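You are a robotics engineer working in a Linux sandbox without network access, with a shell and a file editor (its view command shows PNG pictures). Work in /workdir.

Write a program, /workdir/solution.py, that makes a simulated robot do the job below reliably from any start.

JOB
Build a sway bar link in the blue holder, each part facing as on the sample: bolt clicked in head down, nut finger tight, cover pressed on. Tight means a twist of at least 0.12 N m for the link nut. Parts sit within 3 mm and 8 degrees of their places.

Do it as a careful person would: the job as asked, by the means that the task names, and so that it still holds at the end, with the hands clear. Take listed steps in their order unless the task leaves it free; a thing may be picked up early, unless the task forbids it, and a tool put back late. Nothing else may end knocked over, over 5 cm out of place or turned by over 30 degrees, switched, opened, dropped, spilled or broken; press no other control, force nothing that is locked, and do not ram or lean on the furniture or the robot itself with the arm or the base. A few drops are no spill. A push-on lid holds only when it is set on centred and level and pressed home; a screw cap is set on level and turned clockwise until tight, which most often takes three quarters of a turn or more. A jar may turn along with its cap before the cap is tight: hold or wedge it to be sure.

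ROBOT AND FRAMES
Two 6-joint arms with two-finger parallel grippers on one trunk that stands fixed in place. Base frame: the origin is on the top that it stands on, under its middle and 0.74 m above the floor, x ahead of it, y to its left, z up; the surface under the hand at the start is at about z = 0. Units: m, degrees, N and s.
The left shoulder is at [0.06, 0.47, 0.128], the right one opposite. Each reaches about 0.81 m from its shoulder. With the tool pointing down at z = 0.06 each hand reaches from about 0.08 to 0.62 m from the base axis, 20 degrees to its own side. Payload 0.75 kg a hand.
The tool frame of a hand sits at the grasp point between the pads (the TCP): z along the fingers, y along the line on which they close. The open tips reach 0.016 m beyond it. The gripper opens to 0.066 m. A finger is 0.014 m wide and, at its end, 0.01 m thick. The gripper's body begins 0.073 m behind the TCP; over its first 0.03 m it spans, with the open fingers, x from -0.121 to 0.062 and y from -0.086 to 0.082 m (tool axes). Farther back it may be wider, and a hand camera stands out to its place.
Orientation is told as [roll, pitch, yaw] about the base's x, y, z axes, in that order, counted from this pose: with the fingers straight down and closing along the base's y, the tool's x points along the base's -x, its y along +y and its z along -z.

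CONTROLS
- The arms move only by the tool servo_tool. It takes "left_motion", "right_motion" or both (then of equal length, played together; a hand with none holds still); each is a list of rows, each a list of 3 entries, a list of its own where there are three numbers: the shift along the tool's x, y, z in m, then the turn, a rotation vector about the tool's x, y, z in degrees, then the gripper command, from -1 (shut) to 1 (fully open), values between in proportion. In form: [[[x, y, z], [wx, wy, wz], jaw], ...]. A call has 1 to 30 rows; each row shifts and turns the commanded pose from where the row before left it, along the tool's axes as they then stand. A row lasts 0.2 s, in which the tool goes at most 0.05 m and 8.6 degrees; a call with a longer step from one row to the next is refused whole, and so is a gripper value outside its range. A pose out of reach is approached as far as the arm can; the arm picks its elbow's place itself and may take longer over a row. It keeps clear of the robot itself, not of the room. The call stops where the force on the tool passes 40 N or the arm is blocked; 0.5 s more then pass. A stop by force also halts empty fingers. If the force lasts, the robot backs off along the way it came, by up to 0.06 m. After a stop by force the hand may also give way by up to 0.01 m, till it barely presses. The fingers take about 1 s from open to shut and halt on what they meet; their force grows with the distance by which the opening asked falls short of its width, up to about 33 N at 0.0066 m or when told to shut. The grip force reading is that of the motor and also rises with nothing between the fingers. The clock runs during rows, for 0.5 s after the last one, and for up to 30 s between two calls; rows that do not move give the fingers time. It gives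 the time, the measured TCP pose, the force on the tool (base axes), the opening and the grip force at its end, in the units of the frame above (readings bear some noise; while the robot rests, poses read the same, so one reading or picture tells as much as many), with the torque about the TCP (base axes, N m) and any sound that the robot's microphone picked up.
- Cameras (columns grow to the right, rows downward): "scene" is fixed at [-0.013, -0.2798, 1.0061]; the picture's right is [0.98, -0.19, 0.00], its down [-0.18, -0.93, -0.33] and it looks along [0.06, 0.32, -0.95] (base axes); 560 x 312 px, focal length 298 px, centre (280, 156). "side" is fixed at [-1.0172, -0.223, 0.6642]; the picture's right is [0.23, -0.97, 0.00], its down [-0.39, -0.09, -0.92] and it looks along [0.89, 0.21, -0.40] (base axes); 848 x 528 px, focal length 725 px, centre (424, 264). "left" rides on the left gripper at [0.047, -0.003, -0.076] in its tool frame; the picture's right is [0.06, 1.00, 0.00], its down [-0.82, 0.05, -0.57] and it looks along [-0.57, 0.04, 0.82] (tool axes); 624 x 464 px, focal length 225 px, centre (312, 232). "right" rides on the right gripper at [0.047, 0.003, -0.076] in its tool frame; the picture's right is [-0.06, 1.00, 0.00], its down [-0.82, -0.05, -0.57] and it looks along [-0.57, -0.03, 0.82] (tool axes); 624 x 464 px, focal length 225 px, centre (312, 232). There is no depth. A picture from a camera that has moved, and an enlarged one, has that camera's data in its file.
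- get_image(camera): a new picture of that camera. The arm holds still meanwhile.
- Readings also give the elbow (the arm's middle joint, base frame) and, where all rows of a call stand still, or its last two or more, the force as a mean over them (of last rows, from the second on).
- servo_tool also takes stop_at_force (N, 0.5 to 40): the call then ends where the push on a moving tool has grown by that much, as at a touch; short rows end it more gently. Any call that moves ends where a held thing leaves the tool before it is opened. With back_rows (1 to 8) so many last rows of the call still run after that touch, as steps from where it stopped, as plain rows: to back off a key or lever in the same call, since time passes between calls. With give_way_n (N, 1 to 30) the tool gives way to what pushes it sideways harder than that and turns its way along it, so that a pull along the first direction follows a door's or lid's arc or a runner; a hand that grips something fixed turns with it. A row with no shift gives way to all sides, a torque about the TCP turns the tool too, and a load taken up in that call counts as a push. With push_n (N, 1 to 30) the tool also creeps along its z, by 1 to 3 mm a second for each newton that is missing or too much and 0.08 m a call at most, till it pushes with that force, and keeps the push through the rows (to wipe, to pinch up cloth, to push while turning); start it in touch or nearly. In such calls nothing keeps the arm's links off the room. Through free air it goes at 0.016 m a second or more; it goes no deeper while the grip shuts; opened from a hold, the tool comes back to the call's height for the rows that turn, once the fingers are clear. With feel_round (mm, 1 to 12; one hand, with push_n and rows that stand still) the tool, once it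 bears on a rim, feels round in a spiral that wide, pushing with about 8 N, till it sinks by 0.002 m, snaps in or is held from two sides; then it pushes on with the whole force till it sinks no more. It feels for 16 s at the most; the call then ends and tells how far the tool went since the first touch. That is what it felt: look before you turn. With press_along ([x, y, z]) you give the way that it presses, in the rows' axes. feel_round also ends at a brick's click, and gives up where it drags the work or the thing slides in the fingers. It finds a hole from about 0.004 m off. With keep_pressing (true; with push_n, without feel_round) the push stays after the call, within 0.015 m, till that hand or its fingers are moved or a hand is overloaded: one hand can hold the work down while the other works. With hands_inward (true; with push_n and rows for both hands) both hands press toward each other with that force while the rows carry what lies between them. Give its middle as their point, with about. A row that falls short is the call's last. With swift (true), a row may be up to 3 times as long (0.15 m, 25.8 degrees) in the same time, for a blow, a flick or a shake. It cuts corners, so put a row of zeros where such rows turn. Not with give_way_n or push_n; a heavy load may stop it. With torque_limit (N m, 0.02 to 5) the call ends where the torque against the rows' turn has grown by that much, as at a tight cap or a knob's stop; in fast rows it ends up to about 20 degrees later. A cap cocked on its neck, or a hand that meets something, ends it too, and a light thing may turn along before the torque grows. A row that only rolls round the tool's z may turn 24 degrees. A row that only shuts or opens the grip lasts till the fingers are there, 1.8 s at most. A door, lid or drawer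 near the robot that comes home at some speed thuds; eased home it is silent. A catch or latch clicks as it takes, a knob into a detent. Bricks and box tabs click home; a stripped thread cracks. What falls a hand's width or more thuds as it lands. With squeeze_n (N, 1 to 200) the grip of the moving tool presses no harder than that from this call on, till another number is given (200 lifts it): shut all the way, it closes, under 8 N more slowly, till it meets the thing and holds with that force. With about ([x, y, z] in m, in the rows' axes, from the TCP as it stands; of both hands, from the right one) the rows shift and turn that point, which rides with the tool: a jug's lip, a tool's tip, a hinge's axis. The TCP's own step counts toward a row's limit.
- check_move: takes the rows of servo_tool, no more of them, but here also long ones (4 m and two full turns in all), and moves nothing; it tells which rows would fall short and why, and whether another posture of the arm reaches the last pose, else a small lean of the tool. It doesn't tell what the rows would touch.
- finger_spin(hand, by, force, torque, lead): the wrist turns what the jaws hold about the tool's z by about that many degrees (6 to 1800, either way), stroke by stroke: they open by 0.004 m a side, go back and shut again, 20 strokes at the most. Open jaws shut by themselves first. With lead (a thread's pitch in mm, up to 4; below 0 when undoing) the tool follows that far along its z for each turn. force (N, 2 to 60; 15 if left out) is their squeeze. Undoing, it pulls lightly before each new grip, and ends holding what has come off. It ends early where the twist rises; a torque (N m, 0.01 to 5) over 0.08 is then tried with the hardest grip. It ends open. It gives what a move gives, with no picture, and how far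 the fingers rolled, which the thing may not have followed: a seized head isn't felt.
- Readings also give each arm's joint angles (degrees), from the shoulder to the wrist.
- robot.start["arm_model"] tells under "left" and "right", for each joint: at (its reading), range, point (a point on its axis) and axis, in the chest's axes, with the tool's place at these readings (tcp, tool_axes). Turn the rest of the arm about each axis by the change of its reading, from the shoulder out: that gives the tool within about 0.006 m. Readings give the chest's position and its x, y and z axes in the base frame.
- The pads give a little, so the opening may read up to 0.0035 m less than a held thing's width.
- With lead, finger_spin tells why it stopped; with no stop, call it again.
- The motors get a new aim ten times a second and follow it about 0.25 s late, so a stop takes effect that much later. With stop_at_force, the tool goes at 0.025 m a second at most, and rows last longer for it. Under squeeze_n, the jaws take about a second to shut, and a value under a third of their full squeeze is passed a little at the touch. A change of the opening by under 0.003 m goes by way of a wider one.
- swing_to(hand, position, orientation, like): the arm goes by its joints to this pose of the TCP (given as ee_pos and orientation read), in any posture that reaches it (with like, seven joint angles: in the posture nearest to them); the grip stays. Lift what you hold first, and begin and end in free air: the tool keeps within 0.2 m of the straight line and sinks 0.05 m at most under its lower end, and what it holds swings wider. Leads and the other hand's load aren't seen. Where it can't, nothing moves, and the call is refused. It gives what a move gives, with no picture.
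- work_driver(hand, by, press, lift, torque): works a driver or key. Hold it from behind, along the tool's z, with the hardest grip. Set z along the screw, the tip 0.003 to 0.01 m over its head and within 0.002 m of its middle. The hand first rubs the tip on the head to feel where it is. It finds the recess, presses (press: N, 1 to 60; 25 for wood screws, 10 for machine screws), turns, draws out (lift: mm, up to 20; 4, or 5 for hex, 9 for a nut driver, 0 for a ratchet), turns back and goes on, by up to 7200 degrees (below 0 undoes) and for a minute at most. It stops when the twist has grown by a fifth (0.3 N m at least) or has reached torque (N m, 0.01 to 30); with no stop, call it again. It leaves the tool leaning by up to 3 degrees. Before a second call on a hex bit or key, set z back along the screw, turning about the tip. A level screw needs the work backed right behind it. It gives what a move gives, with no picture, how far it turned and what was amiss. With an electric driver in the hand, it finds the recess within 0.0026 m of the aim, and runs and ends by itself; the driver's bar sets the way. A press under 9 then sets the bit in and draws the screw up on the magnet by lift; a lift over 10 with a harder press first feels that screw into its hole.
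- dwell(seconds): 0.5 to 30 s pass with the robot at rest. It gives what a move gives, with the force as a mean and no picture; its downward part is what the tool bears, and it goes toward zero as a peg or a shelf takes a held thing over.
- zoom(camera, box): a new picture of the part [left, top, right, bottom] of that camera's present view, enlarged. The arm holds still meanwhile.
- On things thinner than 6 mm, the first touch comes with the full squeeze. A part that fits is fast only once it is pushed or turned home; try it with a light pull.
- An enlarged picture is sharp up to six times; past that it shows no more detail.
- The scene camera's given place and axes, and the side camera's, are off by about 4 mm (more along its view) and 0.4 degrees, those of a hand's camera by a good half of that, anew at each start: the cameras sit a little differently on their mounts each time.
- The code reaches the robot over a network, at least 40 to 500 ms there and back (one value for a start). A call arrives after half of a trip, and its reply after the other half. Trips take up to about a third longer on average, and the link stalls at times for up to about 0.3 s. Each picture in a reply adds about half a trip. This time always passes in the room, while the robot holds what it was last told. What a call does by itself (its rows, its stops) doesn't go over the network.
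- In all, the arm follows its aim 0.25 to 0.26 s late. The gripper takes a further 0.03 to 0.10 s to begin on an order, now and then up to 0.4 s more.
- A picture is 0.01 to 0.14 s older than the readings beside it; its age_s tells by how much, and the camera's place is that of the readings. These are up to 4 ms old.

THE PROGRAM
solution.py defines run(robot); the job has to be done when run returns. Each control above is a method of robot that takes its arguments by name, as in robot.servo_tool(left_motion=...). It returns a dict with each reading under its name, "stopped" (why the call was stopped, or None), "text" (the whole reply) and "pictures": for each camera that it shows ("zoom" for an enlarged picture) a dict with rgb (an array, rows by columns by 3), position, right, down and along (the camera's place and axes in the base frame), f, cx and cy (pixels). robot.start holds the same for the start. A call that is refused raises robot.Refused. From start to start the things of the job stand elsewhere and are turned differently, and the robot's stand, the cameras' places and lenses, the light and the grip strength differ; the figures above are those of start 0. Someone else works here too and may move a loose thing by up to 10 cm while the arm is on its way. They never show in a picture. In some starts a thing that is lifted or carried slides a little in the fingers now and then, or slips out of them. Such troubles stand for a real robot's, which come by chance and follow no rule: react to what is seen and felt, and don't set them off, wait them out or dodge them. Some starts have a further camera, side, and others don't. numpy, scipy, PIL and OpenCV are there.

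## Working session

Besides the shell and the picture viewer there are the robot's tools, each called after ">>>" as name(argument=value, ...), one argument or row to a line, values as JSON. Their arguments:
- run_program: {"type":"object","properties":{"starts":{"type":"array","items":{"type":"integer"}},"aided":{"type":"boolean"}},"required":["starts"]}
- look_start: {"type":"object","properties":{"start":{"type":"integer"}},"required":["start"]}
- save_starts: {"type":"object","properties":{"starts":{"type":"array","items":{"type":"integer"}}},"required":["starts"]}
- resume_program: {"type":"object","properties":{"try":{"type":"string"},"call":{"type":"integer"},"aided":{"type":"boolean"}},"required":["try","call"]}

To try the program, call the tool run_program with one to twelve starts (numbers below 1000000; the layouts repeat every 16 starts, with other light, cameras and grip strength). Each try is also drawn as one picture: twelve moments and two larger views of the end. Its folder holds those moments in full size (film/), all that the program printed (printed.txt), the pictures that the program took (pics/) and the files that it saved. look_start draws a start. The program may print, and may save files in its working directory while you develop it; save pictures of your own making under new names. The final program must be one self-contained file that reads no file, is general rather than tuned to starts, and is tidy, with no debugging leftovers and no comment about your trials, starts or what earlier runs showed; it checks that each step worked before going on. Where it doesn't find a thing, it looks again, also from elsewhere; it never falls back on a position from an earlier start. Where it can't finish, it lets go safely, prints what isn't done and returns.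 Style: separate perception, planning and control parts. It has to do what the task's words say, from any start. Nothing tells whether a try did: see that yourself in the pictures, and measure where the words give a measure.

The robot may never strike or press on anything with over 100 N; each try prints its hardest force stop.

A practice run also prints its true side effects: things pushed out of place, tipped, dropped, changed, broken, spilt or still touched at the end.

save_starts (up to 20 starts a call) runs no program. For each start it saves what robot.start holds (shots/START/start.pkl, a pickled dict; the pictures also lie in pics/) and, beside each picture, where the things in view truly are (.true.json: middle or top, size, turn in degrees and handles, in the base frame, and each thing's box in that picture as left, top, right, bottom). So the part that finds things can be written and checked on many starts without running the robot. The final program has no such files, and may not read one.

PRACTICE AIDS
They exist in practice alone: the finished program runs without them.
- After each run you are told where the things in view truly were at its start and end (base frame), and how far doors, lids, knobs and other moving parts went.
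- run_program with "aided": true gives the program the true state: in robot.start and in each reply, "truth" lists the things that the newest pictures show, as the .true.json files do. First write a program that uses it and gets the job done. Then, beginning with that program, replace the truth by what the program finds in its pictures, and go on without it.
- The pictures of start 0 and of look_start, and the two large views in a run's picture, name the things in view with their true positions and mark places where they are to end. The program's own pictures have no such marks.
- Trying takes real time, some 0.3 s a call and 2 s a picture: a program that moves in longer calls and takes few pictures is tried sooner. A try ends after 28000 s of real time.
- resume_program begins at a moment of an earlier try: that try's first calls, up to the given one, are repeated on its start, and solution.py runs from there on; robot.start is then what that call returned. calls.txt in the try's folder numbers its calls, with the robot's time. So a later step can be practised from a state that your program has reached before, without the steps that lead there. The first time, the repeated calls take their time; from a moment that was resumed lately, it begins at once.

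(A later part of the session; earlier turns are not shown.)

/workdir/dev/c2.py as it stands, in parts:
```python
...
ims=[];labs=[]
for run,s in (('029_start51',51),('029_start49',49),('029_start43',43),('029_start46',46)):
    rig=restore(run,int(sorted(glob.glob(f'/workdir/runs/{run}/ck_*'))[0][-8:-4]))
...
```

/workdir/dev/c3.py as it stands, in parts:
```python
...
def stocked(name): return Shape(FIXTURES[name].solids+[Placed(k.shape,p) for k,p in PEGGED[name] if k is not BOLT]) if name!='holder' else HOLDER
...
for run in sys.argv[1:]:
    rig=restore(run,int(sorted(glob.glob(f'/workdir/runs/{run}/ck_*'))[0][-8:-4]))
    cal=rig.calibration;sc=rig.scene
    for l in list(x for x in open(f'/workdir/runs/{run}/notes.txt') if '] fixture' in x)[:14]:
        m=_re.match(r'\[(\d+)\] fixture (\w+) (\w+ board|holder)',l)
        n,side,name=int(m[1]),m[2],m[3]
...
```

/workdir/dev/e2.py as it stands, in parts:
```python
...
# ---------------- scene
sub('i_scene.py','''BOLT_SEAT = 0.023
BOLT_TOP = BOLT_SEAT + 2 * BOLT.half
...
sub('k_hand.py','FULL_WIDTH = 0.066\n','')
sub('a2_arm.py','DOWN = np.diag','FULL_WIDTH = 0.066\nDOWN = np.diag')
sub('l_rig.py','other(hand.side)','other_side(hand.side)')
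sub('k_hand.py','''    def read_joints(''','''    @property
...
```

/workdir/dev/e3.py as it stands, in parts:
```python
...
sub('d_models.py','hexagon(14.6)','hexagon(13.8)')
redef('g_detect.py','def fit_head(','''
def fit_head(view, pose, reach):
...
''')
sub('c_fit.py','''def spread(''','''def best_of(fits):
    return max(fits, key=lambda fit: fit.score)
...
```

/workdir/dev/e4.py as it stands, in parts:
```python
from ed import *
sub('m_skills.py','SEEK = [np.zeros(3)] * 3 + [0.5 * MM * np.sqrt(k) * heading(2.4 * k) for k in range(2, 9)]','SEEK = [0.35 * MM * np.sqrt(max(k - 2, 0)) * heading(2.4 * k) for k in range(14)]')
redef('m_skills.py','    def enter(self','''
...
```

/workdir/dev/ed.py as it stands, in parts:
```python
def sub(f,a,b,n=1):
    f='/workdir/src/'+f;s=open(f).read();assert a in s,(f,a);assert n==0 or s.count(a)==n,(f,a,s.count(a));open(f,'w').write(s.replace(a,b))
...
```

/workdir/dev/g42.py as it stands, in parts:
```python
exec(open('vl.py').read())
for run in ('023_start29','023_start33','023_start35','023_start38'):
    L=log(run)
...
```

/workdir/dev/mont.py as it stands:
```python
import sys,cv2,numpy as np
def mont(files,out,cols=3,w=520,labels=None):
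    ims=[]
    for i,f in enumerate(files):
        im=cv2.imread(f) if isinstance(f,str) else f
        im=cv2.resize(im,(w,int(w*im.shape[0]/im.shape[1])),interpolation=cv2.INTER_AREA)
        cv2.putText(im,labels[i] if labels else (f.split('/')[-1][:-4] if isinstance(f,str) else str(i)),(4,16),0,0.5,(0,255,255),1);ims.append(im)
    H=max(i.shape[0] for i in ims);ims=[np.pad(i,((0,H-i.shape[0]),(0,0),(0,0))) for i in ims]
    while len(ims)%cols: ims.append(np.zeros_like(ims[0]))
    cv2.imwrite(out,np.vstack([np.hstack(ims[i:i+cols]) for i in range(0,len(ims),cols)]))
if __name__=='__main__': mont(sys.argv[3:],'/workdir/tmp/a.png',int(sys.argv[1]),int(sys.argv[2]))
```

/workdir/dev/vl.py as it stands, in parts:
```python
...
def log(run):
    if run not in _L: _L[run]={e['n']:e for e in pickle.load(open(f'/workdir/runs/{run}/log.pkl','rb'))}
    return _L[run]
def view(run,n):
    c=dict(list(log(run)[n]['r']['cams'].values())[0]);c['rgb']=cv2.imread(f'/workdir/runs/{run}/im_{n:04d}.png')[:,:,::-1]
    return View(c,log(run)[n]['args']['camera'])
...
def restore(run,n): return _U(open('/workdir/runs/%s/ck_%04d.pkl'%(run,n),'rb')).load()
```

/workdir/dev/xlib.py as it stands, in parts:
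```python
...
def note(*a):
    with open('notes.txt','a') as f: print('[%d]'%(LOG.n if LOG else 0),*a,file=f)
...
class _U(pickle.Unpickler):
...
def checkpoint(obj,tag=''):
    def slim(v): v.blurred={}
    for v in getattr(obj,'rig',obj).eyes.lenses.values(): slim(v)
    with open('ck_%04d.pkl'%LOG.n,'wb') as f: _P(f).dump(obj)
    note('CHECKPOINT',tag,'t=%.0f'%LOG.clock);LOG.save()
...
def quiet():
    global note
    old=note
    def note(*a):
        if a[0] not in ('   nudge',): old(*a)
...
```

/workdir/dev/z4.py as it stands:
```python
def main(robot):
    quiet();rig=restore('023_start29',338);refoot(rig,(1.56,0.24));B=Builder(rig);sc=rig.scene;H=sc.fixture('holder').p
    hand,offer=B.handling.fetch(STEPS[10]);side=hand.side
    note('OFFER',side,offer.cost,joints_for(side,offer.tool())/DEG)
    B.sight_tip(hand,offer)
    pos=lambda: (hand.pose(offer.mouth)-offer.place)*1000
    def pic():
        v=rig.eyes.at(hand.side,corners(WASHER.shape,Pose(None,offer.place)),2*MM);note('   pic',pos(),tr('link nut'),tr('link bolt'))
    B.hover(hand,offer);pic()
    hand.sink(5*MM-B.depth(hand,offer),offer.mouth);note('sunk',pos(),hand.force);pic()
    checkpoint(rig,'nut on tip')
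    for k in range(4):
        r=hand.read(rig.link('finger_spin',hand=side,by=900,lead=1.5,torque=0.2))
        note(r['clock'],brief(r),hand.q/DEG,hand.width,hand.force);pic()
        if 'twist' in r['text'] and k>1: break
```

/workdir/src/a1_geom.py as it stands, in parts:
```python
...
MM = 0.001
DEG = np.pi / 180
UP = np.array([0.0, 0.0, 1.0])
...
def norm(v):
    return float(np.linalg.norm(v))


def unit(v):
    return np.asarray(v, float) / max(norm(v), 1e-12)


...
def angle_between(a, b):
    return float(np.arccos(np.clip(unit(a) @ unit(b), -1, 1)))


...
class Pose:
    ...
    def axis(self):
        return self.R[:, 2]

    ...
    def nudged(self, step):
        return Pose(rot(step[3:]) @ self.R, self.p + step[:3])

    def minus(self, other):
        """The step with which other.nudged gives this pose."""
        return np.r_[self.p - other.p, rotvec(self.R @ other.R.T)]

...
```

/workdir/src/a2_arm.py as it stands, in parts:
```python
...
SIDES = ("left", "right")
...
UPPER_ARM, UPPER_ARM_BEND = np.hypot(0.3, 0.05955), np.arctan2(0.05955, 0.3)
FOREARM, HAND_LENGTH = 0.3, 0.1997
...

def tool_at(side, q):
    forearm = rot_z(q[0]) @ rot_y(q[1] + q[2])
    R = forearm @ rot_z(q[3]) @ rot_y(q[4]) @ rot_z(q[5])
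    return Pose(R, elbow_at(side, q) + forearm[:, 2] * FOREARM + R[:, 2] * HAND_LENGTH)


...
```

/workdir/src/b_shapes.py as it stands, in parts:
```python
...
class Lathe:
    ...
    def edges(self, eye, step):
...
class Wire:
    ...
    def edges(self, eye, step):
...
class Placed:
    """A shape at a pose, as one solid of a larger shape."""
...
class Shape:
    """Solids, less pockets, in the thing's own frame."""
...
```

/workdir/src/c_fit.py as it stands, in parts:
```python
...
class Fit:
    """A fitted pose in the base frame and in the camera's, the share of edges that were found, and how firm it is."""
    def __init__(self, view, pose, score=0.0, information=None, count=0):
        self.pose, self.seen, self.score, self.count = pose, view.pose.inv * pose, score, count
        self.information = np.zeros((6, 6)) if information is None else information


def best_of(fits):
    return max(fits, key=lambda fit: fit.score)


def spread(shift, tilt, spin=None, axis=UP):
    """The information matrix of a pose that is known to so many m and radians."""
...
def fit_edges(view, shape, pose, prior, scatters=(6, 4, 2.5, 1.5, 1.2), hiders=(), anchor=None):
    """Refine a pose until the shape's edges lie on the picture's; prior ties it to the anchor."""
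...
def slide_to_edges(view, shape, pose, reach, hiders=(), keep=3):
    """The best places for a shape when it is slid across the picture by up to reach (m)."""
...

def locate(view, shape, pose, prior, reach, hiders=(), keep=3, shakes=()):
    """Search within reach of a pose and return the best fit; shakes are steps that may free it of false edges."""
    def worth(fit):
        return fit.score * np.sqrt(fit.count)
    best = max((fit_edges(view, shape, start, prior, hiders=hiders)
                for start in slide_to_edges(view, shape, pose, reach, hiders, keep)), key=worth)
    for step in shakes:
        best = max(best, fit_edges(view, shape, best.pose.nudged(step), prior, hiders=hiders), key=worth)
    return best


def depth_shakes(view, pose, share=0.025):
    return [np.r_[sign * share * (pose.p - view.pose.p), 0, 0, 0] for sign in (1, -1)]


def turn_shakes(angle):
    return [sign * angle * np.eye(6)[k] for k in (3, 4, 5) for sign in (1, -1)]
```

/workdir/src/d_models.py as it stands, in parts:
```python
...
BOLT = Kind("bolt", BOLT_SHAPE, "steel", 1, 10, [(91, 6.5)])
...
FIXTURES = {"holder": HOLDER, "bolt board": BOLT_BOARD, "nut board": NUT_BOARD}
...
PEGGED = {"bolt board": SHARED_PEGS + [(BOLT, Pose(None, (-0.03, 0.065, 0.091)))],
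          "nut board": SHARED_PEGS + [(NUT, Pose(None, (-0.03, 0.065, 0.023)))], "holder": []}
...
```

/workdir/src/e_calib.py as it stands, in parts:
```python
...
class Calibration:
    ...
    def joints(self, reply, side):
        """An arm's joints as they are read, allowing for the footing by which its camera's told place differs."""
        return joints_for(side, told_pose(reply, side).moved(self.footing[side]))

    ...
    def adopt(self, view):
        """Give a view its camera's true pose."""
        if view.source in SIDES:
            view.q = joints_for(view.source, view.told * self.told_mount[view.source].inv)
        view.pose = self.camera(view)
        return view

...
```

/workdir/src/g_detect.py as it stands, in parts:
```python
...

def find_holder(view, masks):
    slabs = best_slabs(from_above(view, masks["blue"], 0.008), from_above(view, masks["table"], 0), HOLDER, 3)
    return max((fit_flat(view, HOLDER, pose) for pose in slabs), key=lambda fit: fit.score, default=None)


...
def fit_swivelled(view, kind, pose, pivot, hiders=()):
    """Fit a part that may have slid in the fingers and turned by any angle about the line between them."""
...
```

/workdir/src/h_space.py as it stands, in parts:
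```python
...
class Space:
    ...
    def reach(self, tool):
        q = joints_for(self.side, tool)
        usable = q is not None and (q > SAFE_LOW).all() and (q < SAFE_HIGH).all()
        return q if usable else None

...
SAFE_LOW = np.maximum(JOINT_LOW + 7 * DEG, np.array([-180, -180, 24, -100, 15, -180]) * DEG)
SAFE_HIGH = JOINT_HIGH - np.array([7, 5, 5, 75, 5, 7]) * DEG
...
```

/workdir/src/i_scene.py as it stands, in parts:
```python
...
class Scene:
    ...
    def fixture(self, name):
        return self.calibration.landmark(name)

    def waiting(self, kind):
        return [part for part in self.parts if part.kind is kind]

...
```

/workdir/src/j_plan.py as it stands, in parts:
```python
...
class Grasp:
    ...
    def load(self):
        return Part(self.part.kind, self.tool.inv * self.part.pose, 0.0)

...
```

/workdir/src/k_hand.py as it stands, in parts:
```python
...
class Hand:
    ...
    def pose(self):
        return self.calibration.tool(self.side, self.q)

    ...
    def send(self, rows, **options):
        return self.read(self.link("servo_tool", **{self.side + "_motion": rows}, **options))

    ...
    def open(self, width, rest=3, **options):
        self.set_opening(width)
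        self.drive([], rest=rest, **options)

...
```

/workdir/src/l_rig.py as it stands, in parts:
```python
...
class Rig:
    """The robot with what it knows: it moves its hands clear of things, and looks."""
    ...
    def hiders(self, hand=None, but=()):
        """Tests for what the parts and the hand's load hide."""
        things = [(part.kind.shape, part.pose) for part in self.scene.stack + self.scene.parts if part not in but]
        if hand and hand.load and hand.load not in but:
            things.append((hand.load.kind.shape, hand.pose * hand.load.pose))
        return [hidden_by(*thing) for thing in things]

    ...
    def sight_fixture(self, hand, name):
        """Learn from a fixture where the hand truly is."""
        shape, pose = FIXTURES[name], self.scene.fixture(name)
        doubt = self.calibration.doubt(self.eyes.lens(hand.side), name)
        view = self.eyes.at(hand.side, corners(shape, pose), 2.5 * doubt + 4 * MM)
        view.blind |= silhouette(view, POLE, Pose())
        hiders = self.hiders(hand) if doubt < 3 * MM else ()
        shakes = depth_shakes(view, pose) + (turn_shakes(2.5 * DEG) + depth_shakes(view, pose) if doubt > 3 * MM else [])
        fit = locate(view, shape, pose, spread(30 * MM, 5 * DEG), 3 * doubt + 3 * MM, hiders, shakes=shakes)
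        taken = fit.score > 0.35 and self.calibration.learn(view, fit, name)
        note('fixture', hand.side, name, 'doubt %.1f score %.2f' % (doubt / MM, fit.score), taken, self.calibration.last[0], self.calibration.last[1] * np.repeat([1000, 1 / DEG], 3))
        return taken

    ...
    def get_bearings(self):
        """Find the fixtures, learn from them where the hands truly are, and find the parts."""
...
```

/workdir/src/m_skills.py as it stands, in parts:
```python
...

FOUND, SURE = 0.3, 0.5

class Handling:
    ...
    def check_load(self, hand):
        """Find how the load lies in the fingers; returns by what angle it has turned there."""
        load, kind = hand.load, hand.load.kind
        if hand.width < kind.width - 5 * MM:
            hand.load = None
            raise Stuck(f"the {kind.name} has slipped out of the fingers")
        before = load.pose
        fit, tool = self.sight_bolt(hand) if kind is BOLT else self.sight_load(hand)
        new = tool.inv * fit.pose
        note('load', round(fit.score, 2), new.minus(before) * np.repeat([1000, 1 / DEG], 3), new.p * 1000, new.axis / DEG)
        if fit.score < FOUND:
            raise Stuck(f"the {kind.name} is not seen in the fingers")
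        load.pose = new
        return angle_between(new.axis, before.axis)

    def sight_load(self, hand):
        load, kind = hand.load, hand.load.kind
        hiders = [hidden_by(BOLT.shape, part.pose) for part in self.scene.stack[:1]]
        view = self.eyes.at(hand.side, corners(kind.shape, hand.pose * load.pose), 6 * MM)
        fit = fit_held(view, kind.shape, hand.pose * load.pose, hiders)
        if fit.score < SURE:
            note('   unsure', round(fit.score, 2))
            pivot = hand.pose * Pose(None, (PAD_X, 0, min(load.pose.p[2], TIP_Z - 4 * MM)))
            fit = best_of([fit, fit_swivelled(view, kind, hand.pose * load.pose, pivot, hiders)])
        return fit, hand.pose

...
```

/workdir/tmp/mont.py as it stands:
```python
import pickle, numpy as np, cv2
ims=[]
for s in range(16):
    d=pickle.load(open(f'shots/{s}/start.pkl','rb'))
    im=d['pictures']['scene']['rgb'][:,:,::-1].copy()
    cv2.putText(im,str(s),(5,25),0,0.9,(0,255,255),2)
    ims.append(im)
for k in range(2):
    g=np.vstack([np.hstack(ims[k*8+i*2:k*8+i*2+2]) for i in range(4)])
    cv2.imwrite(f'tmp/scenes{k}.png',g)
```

```bash
cd /workdir/dev; cat > c4.py <<'E'
from vl import *
import re as _re
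for run in ('029_start49','029_start51','029_start43','029_start46','023_start29','023_start33','023_start35','023_start38'):
    rig=restore(run,int(sorted(glob.glob(f'/workdir/runs/{run}/ck_*'))[0][-8:-4]));cal=rig.calibration;L=log(run)
    if not hasattr(cal,'footing'): cal.footing={s:np.zeros(3) for s in SIDES}
    ls=[x for x in open(f'/workdir/runs/{run}/notes.txt') if '] fixture' in x][:14]
    for l in ls:
        m=_re.match(r'\[(\d+)\] fixture (\w+) (\w+ board|holder)',l)
        n,side,name=int(m[1]),m[2],m[3]
        v=view(run,n);cal.adopt(v);k=max(j for j in range(n) if j in L and L[j]['fn']=='servo_tool');r=L[k]['r']
        q=cal.joints(r,side);t=tool_at(side,v.q)
        if angle_between(t.axis,-UP)>28*DEG: print(run[-2:],n,side[0],v.q/DEG,(v.q-q)/DEG,L[n]['r']['cams']['zoom'].get('age_s'),r[side+'_force'],l[l.index('score'):].strip()[:20],l[l.rindex('['):].strip())
E
python3 c4.py
```

```text
49 26 l [-80.69 -70.01 153.39  -1.98  64.58   1.56] [ 1.04 -0.21  0.16 -0.56 -0.09  1.15] 0.025 [2.6, -4.8, 7.7] score 0.58 False 16. [ 3.69  0.88 21.13  0.13 -1.08  1.28]
49 44 r [ 61.77 -73.11 149.6    3.1   71.72  -6.39] [-0.45 -0.19  0.13  0.37 -0.12 -0.36] 0.042 [0.3, 3.4, 8.4] score 0.58 False 26. [-11.95  -1.67  -5.84  -1.23   1.11  -0.29]
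51 25 l [-61.68 -76.63 149.23  -1.51  70.64   5.88] [ 3.1  -0.08  0.06 -1.98  0.02  3.14] 0.045 [1.3, -2.9, 7.3] score 0.63 False 19. [ 3.93  6.61 -3.45  0.8   0.21  0.05]
51 43 r [ 63.61 -67.64 148.26   2.92  64.3    4.29] [ 0.4  -0.25  0.15 -0.34  0.03  0.43] 0.029 [4.6, 4.3, 7.5] score 0.71 True 1.96 [ 0.47  0.2  -1.26  0.34  0.63  0.06]
43 25 l [-82.84 -70.44 148.54  -2.07  68.15   5.63] [ 0.74 -0.1   0.19 -0.46 -0.05  0.86] 0.042 [-0.4, -4.6, 7.9] score 0.58 True 1.39 [ 0.13 -1.06 -1.46  0.15 -0.45  0.05]
43 43 r [ 69.51 -78.1  149.29  -1.01  72.71   3.57] [-2.14  0.08  0.05  1.15 -0.16 -1.96] 0.05 [1.3, 1.9, 7.9] score 0.68 False 9.0 [ 3.43  0.05  2.65  0.35 -0.03  0.16]
46 27 l [-55.86 -67.26 148.25   0.39  62.43  -2.84] [-0.64  0.07  0.14  0.51 -0.16 -0.88] 0.115 [1.1, -4.2, 6.9] score 0.59 False 6.5 [ 2.49  0.95 -2.    0.46  0.5  -0.14]
46 45 r [ 84.47 -74.07 149.02   0.54  70.78  -0.4 ] [-1.87 -0.36  0.09  1.11 -0.01 -1.7 ] 0.115 [-0.9, 2.6, 7.7] score 0.65 True 2.12 [-0.79  0.37  0.52  0.12  0.18  0.25]
29 27 l [-61.04 -49.85 144.13   0.81  50.5   -2.11] [ 0.01 -0.19  0.24  0.01 -0.28  0.  ] 0.034 [5.0, -6.2, 6.0] score 0.68 True 1.66 [-0.16 -0.85 -0.17 -0.41  0.38 -0.21]
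29 45 r [ -33.59  -54.98  133.09   29.9   117.95 -111.39] [-0.33  0.35  0.08 -0.11 -0.14 -0.64] 0.05 [7.6, -1.5, 5.7] score 0.63 True 3.07 [ 1.15  3.98 -1.79 -0.02 -0.54  0.31]
33 25 l [-154.53  -45.61  142.56   33.74   93.08 -103.49] [-0.4  -0.27  0.18  0.07  0.06 -0.25] 0.016 [-7.9, -3.8, 5.7] score 0.59 True 1.56 [ 0.4  -1.18  0.08 -0.    0.22  0.19]
33 43 r [ 16.57 -55.74 146.42  33.87  76.34 -71.26] [ 0.7  -0.11  0.05  0.08 -0.49  0.54] 0.02 [7.0, 2.7, 6.9] score 0.57 True 4.41 [-0.02  3.11 -0.13 -0.38 -0.56 -0.11]
35 26 l [-138.22  -45.75  142.2    35.07   89.02 -101.85] [-0.27 -0.13  0.16  0.06  0.11 -0.27] 0.051 [-5.2, -6.0, 4.5] score 0.72 True 1.34 [ 1.67  0.5  -0.36  0.02  0.11  0.25]
35 44 r [ 26.14 -52.25 144.43  32.08  68.39 -54.49] [ 0.02 -0.57  0.19 -0.04  0.15  0.12] 0.019 [7.1, 5.1, 6.2] score 0.63 True 1.34 [-0.08  0.95 -0.43  0.18  0.14 -0.2 ]
38 25 l [ 46.06 -42.42 135.46 -21.04 114.74 139.73] [ 0.37 -0.14  0.15 -0.11  0.01  0.34] 0.015 [6.5, 4.3, 2.5] score 0.57 True 3.58 [ 4.07 -2.43  2.02 -0.27 -0.82 -0.07]
38 43 r [ 72.6  -51.82 144.95   2.3   52.13   1.66] [-0.67  0.01  0.27  0.52 -0.36 -0.86] 0.03 [3.6, 7.2, 6.8] score 0.60 True 1.80 [-0.01  0.75 -0.97  0.31  0.37  0.28]
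```

```bash
cd /workdir/dev; python3 - <<'E'
from ed import *
sub('h_space.py','''(q > SAFE_LOW).all() and (q < SAFE_HIGH).all()
''','''(q > SAFE_LOW).all() and (q < SAFE_HIGH).all() and wrist_radius(q) > 0.05
''')
sub('a2_arm.py','''def tool_at(side, q):''','''def wrist_radius(q):
    """How far the wrist is from the waist's axis."""
    return UPPER_ARM * np.sin(q[1] + UPPER_ARM_BEND) + FOREARM * np.sin(q[1] + q[2])


def tool_at(side, q):''')
sub('c_fit.py','''def locate(view, shape, pose, prior, reach, hiders=(), keep=3, shakes=()):
    """Search within reach of a pose and return the best fit; shakes are steps that may free it of false edges."""
    def worth(fit):
        return fit.score * np.sqrt(fit.count)
    best = max((fit_edges(view, shape, start, prior, hiders=hiders)
                for start in slide_to_edges(view, shape, pose, reach, hiders, keep)), key=worth)
    for step in shakes:
        best = max(best, fit_edges(view, shape, best.pose.nudged(step), prior, hiders=hiders), key=worth)
    return best
''','''def locate(view, shape, pose, prior, reach, hiders=(), keep=3, shakes=()):
    """Search within reach of a pose and return the best fit; shakes are steps that may free it of false edges."""
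    fits = [fit_edges(view, shape, start, prior, hiders=hiders)
            for start in slide_to_edges(view, shape, pose, reach, hiders, keep)]
    for step in shakes:
        fits.append(fit_edges(view, shape, max(fits, key=Fit.worth).pose.nudged(step), prior, hiders=hiders))
    return max(fits, key=Fit.worth)
''')
sub('c_fit.py','''if information is None else information
''','''if information is None else information

    def worth(self):
        return self.score * np.sqrt(self.count)
''')
sub('c_fit.py','''for k in (3, 4, 5) for sign''','''for k in (3, 4) for sign''')
sub('g_detect.py','''def find_holder(view, masks):''','''def fit_fixture(view, bare, stocked, pose, doubt, hiders=()):
    """Fit a fixture that a hand's camera may see by doubt (m) from a pose; the parts on it settle what its edges leave open."""
    def apart(a, b):
        return norm(a.pose.minus(b.pose) * np.repeat([1, 0.1], 3)) > 1.5 * MM
    prior, ray = spread(30 * MM, 5 * DEG), pose.p - view.pose.p
    changes = product((-0.08, 0, 0.08), (-5 * DEG, 0, 5 * DEG)) if doubt > 3 * MM else product((-0.025, 0, 0.025), [0])
    starts = [pose.nudged(np.r_[farther * ray, turn * unit(ray)]) for farther, turn in changes]
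    fits = sorted((fit_edges(view, bare, slid, prior, (10, 7, 4, 2.5, 1.5), hiders) for start in starts
                   for slid in slide_to_edges(view, bare, start, 3 * doubt + 3 * MM, hiders, keep=1)), key=Fit.worth)
    rivals = fits[-1:] + [fit for fit in fits if apart(fit, fits[-1])][-1:]
    best = best_of(fit_edges(view, stocked, fit.pose, prior, hiders=hiders) for fit in rivals)
    for step in depth_shakes(view, pose) + turn_shakes(2.5 * DEG):
        fit = fit_edges(view, bare, best.pose.nudged(step), prior, hiders=hiders)
        if apart(fit, best):
            best = best_of([best, fit_edges(view, stocked, fit.pose, prior, (2.5, 1.5, 1.2), hiders)])
    return best


def find_holder(view, masks):''')
sub('i_scene.py','''    def waiting(self, kind):''','''    def stocked(self, name):
        """The shape of a fixture with the rings that are still on its pegs."""
        rings = [Placed(kind.shape, place) for k, (kind, place) in enumerate(PEGGED[name])
                 if kind is not BOLT and (name, k) not in self.emptied]
        return Shape(FIXTURES[name].solids + rings, FIXTURES[name].pockets)

    def waiting(self, kind):''')
sub('l_rig.py','''        hiders = self.hiders(hand) if doubt < 3 * MM else ()
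        shakes = depth_shakes(view, pose) + (turn_shakes(2.5 * DEG) + depth_shakes(view, pose) if doubt > 3 * MM else [])
        fit = locate(view, shape, pose, spread(30 * MM, 5 * DEG), 3 * doubt + 3 * MM, hiders, shakes=shakes)
''','''        hiders = self.hiders(hand, [part for part in self.scene.parts if part.peg]) if doubt < 3 * MM else ()
        fit = fit_fixture(view, shape, self.scene.stocked(name), pose, doubt, hiders)
''')
sub('m_skills.py','''        return angle_between(new.axis, before.axis)
''','''        return min(angle_between(new.axis, axis) for axis in (before.axis, -before.axis)[:1 + kind.two_ended])
''')
sub('m_skills.py','''            fit = best_of([fit, fit_swivelled(view, kind, hand.pose * load.pose, pivot, hiders)])
''','''            swivelled = fit_swivelled(view, kind, hand.pose * load.pose, pivot, hiders)
            fit = swivelled if swivelled.score > fit.score + 0.05 else fit
''')
sub('m_skills.py','FOUND, SURE = 0.3, 0.5','FOUND, SURE = 0.3, 0.45')
E
cat > y4.py <<'E'
def main(robot):
    quiet();rig=Rig(robot);rig.get_bearings();sc=rig.scene
    note({k:sc.fixture(k).p*1000 for k in sc.fixtures},rig.calibration.footing['right']*1000,sc.sample)
    checkpoint(rig,'bearings')
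E
./mk.sh y4.py
```

```text
(no output)
```

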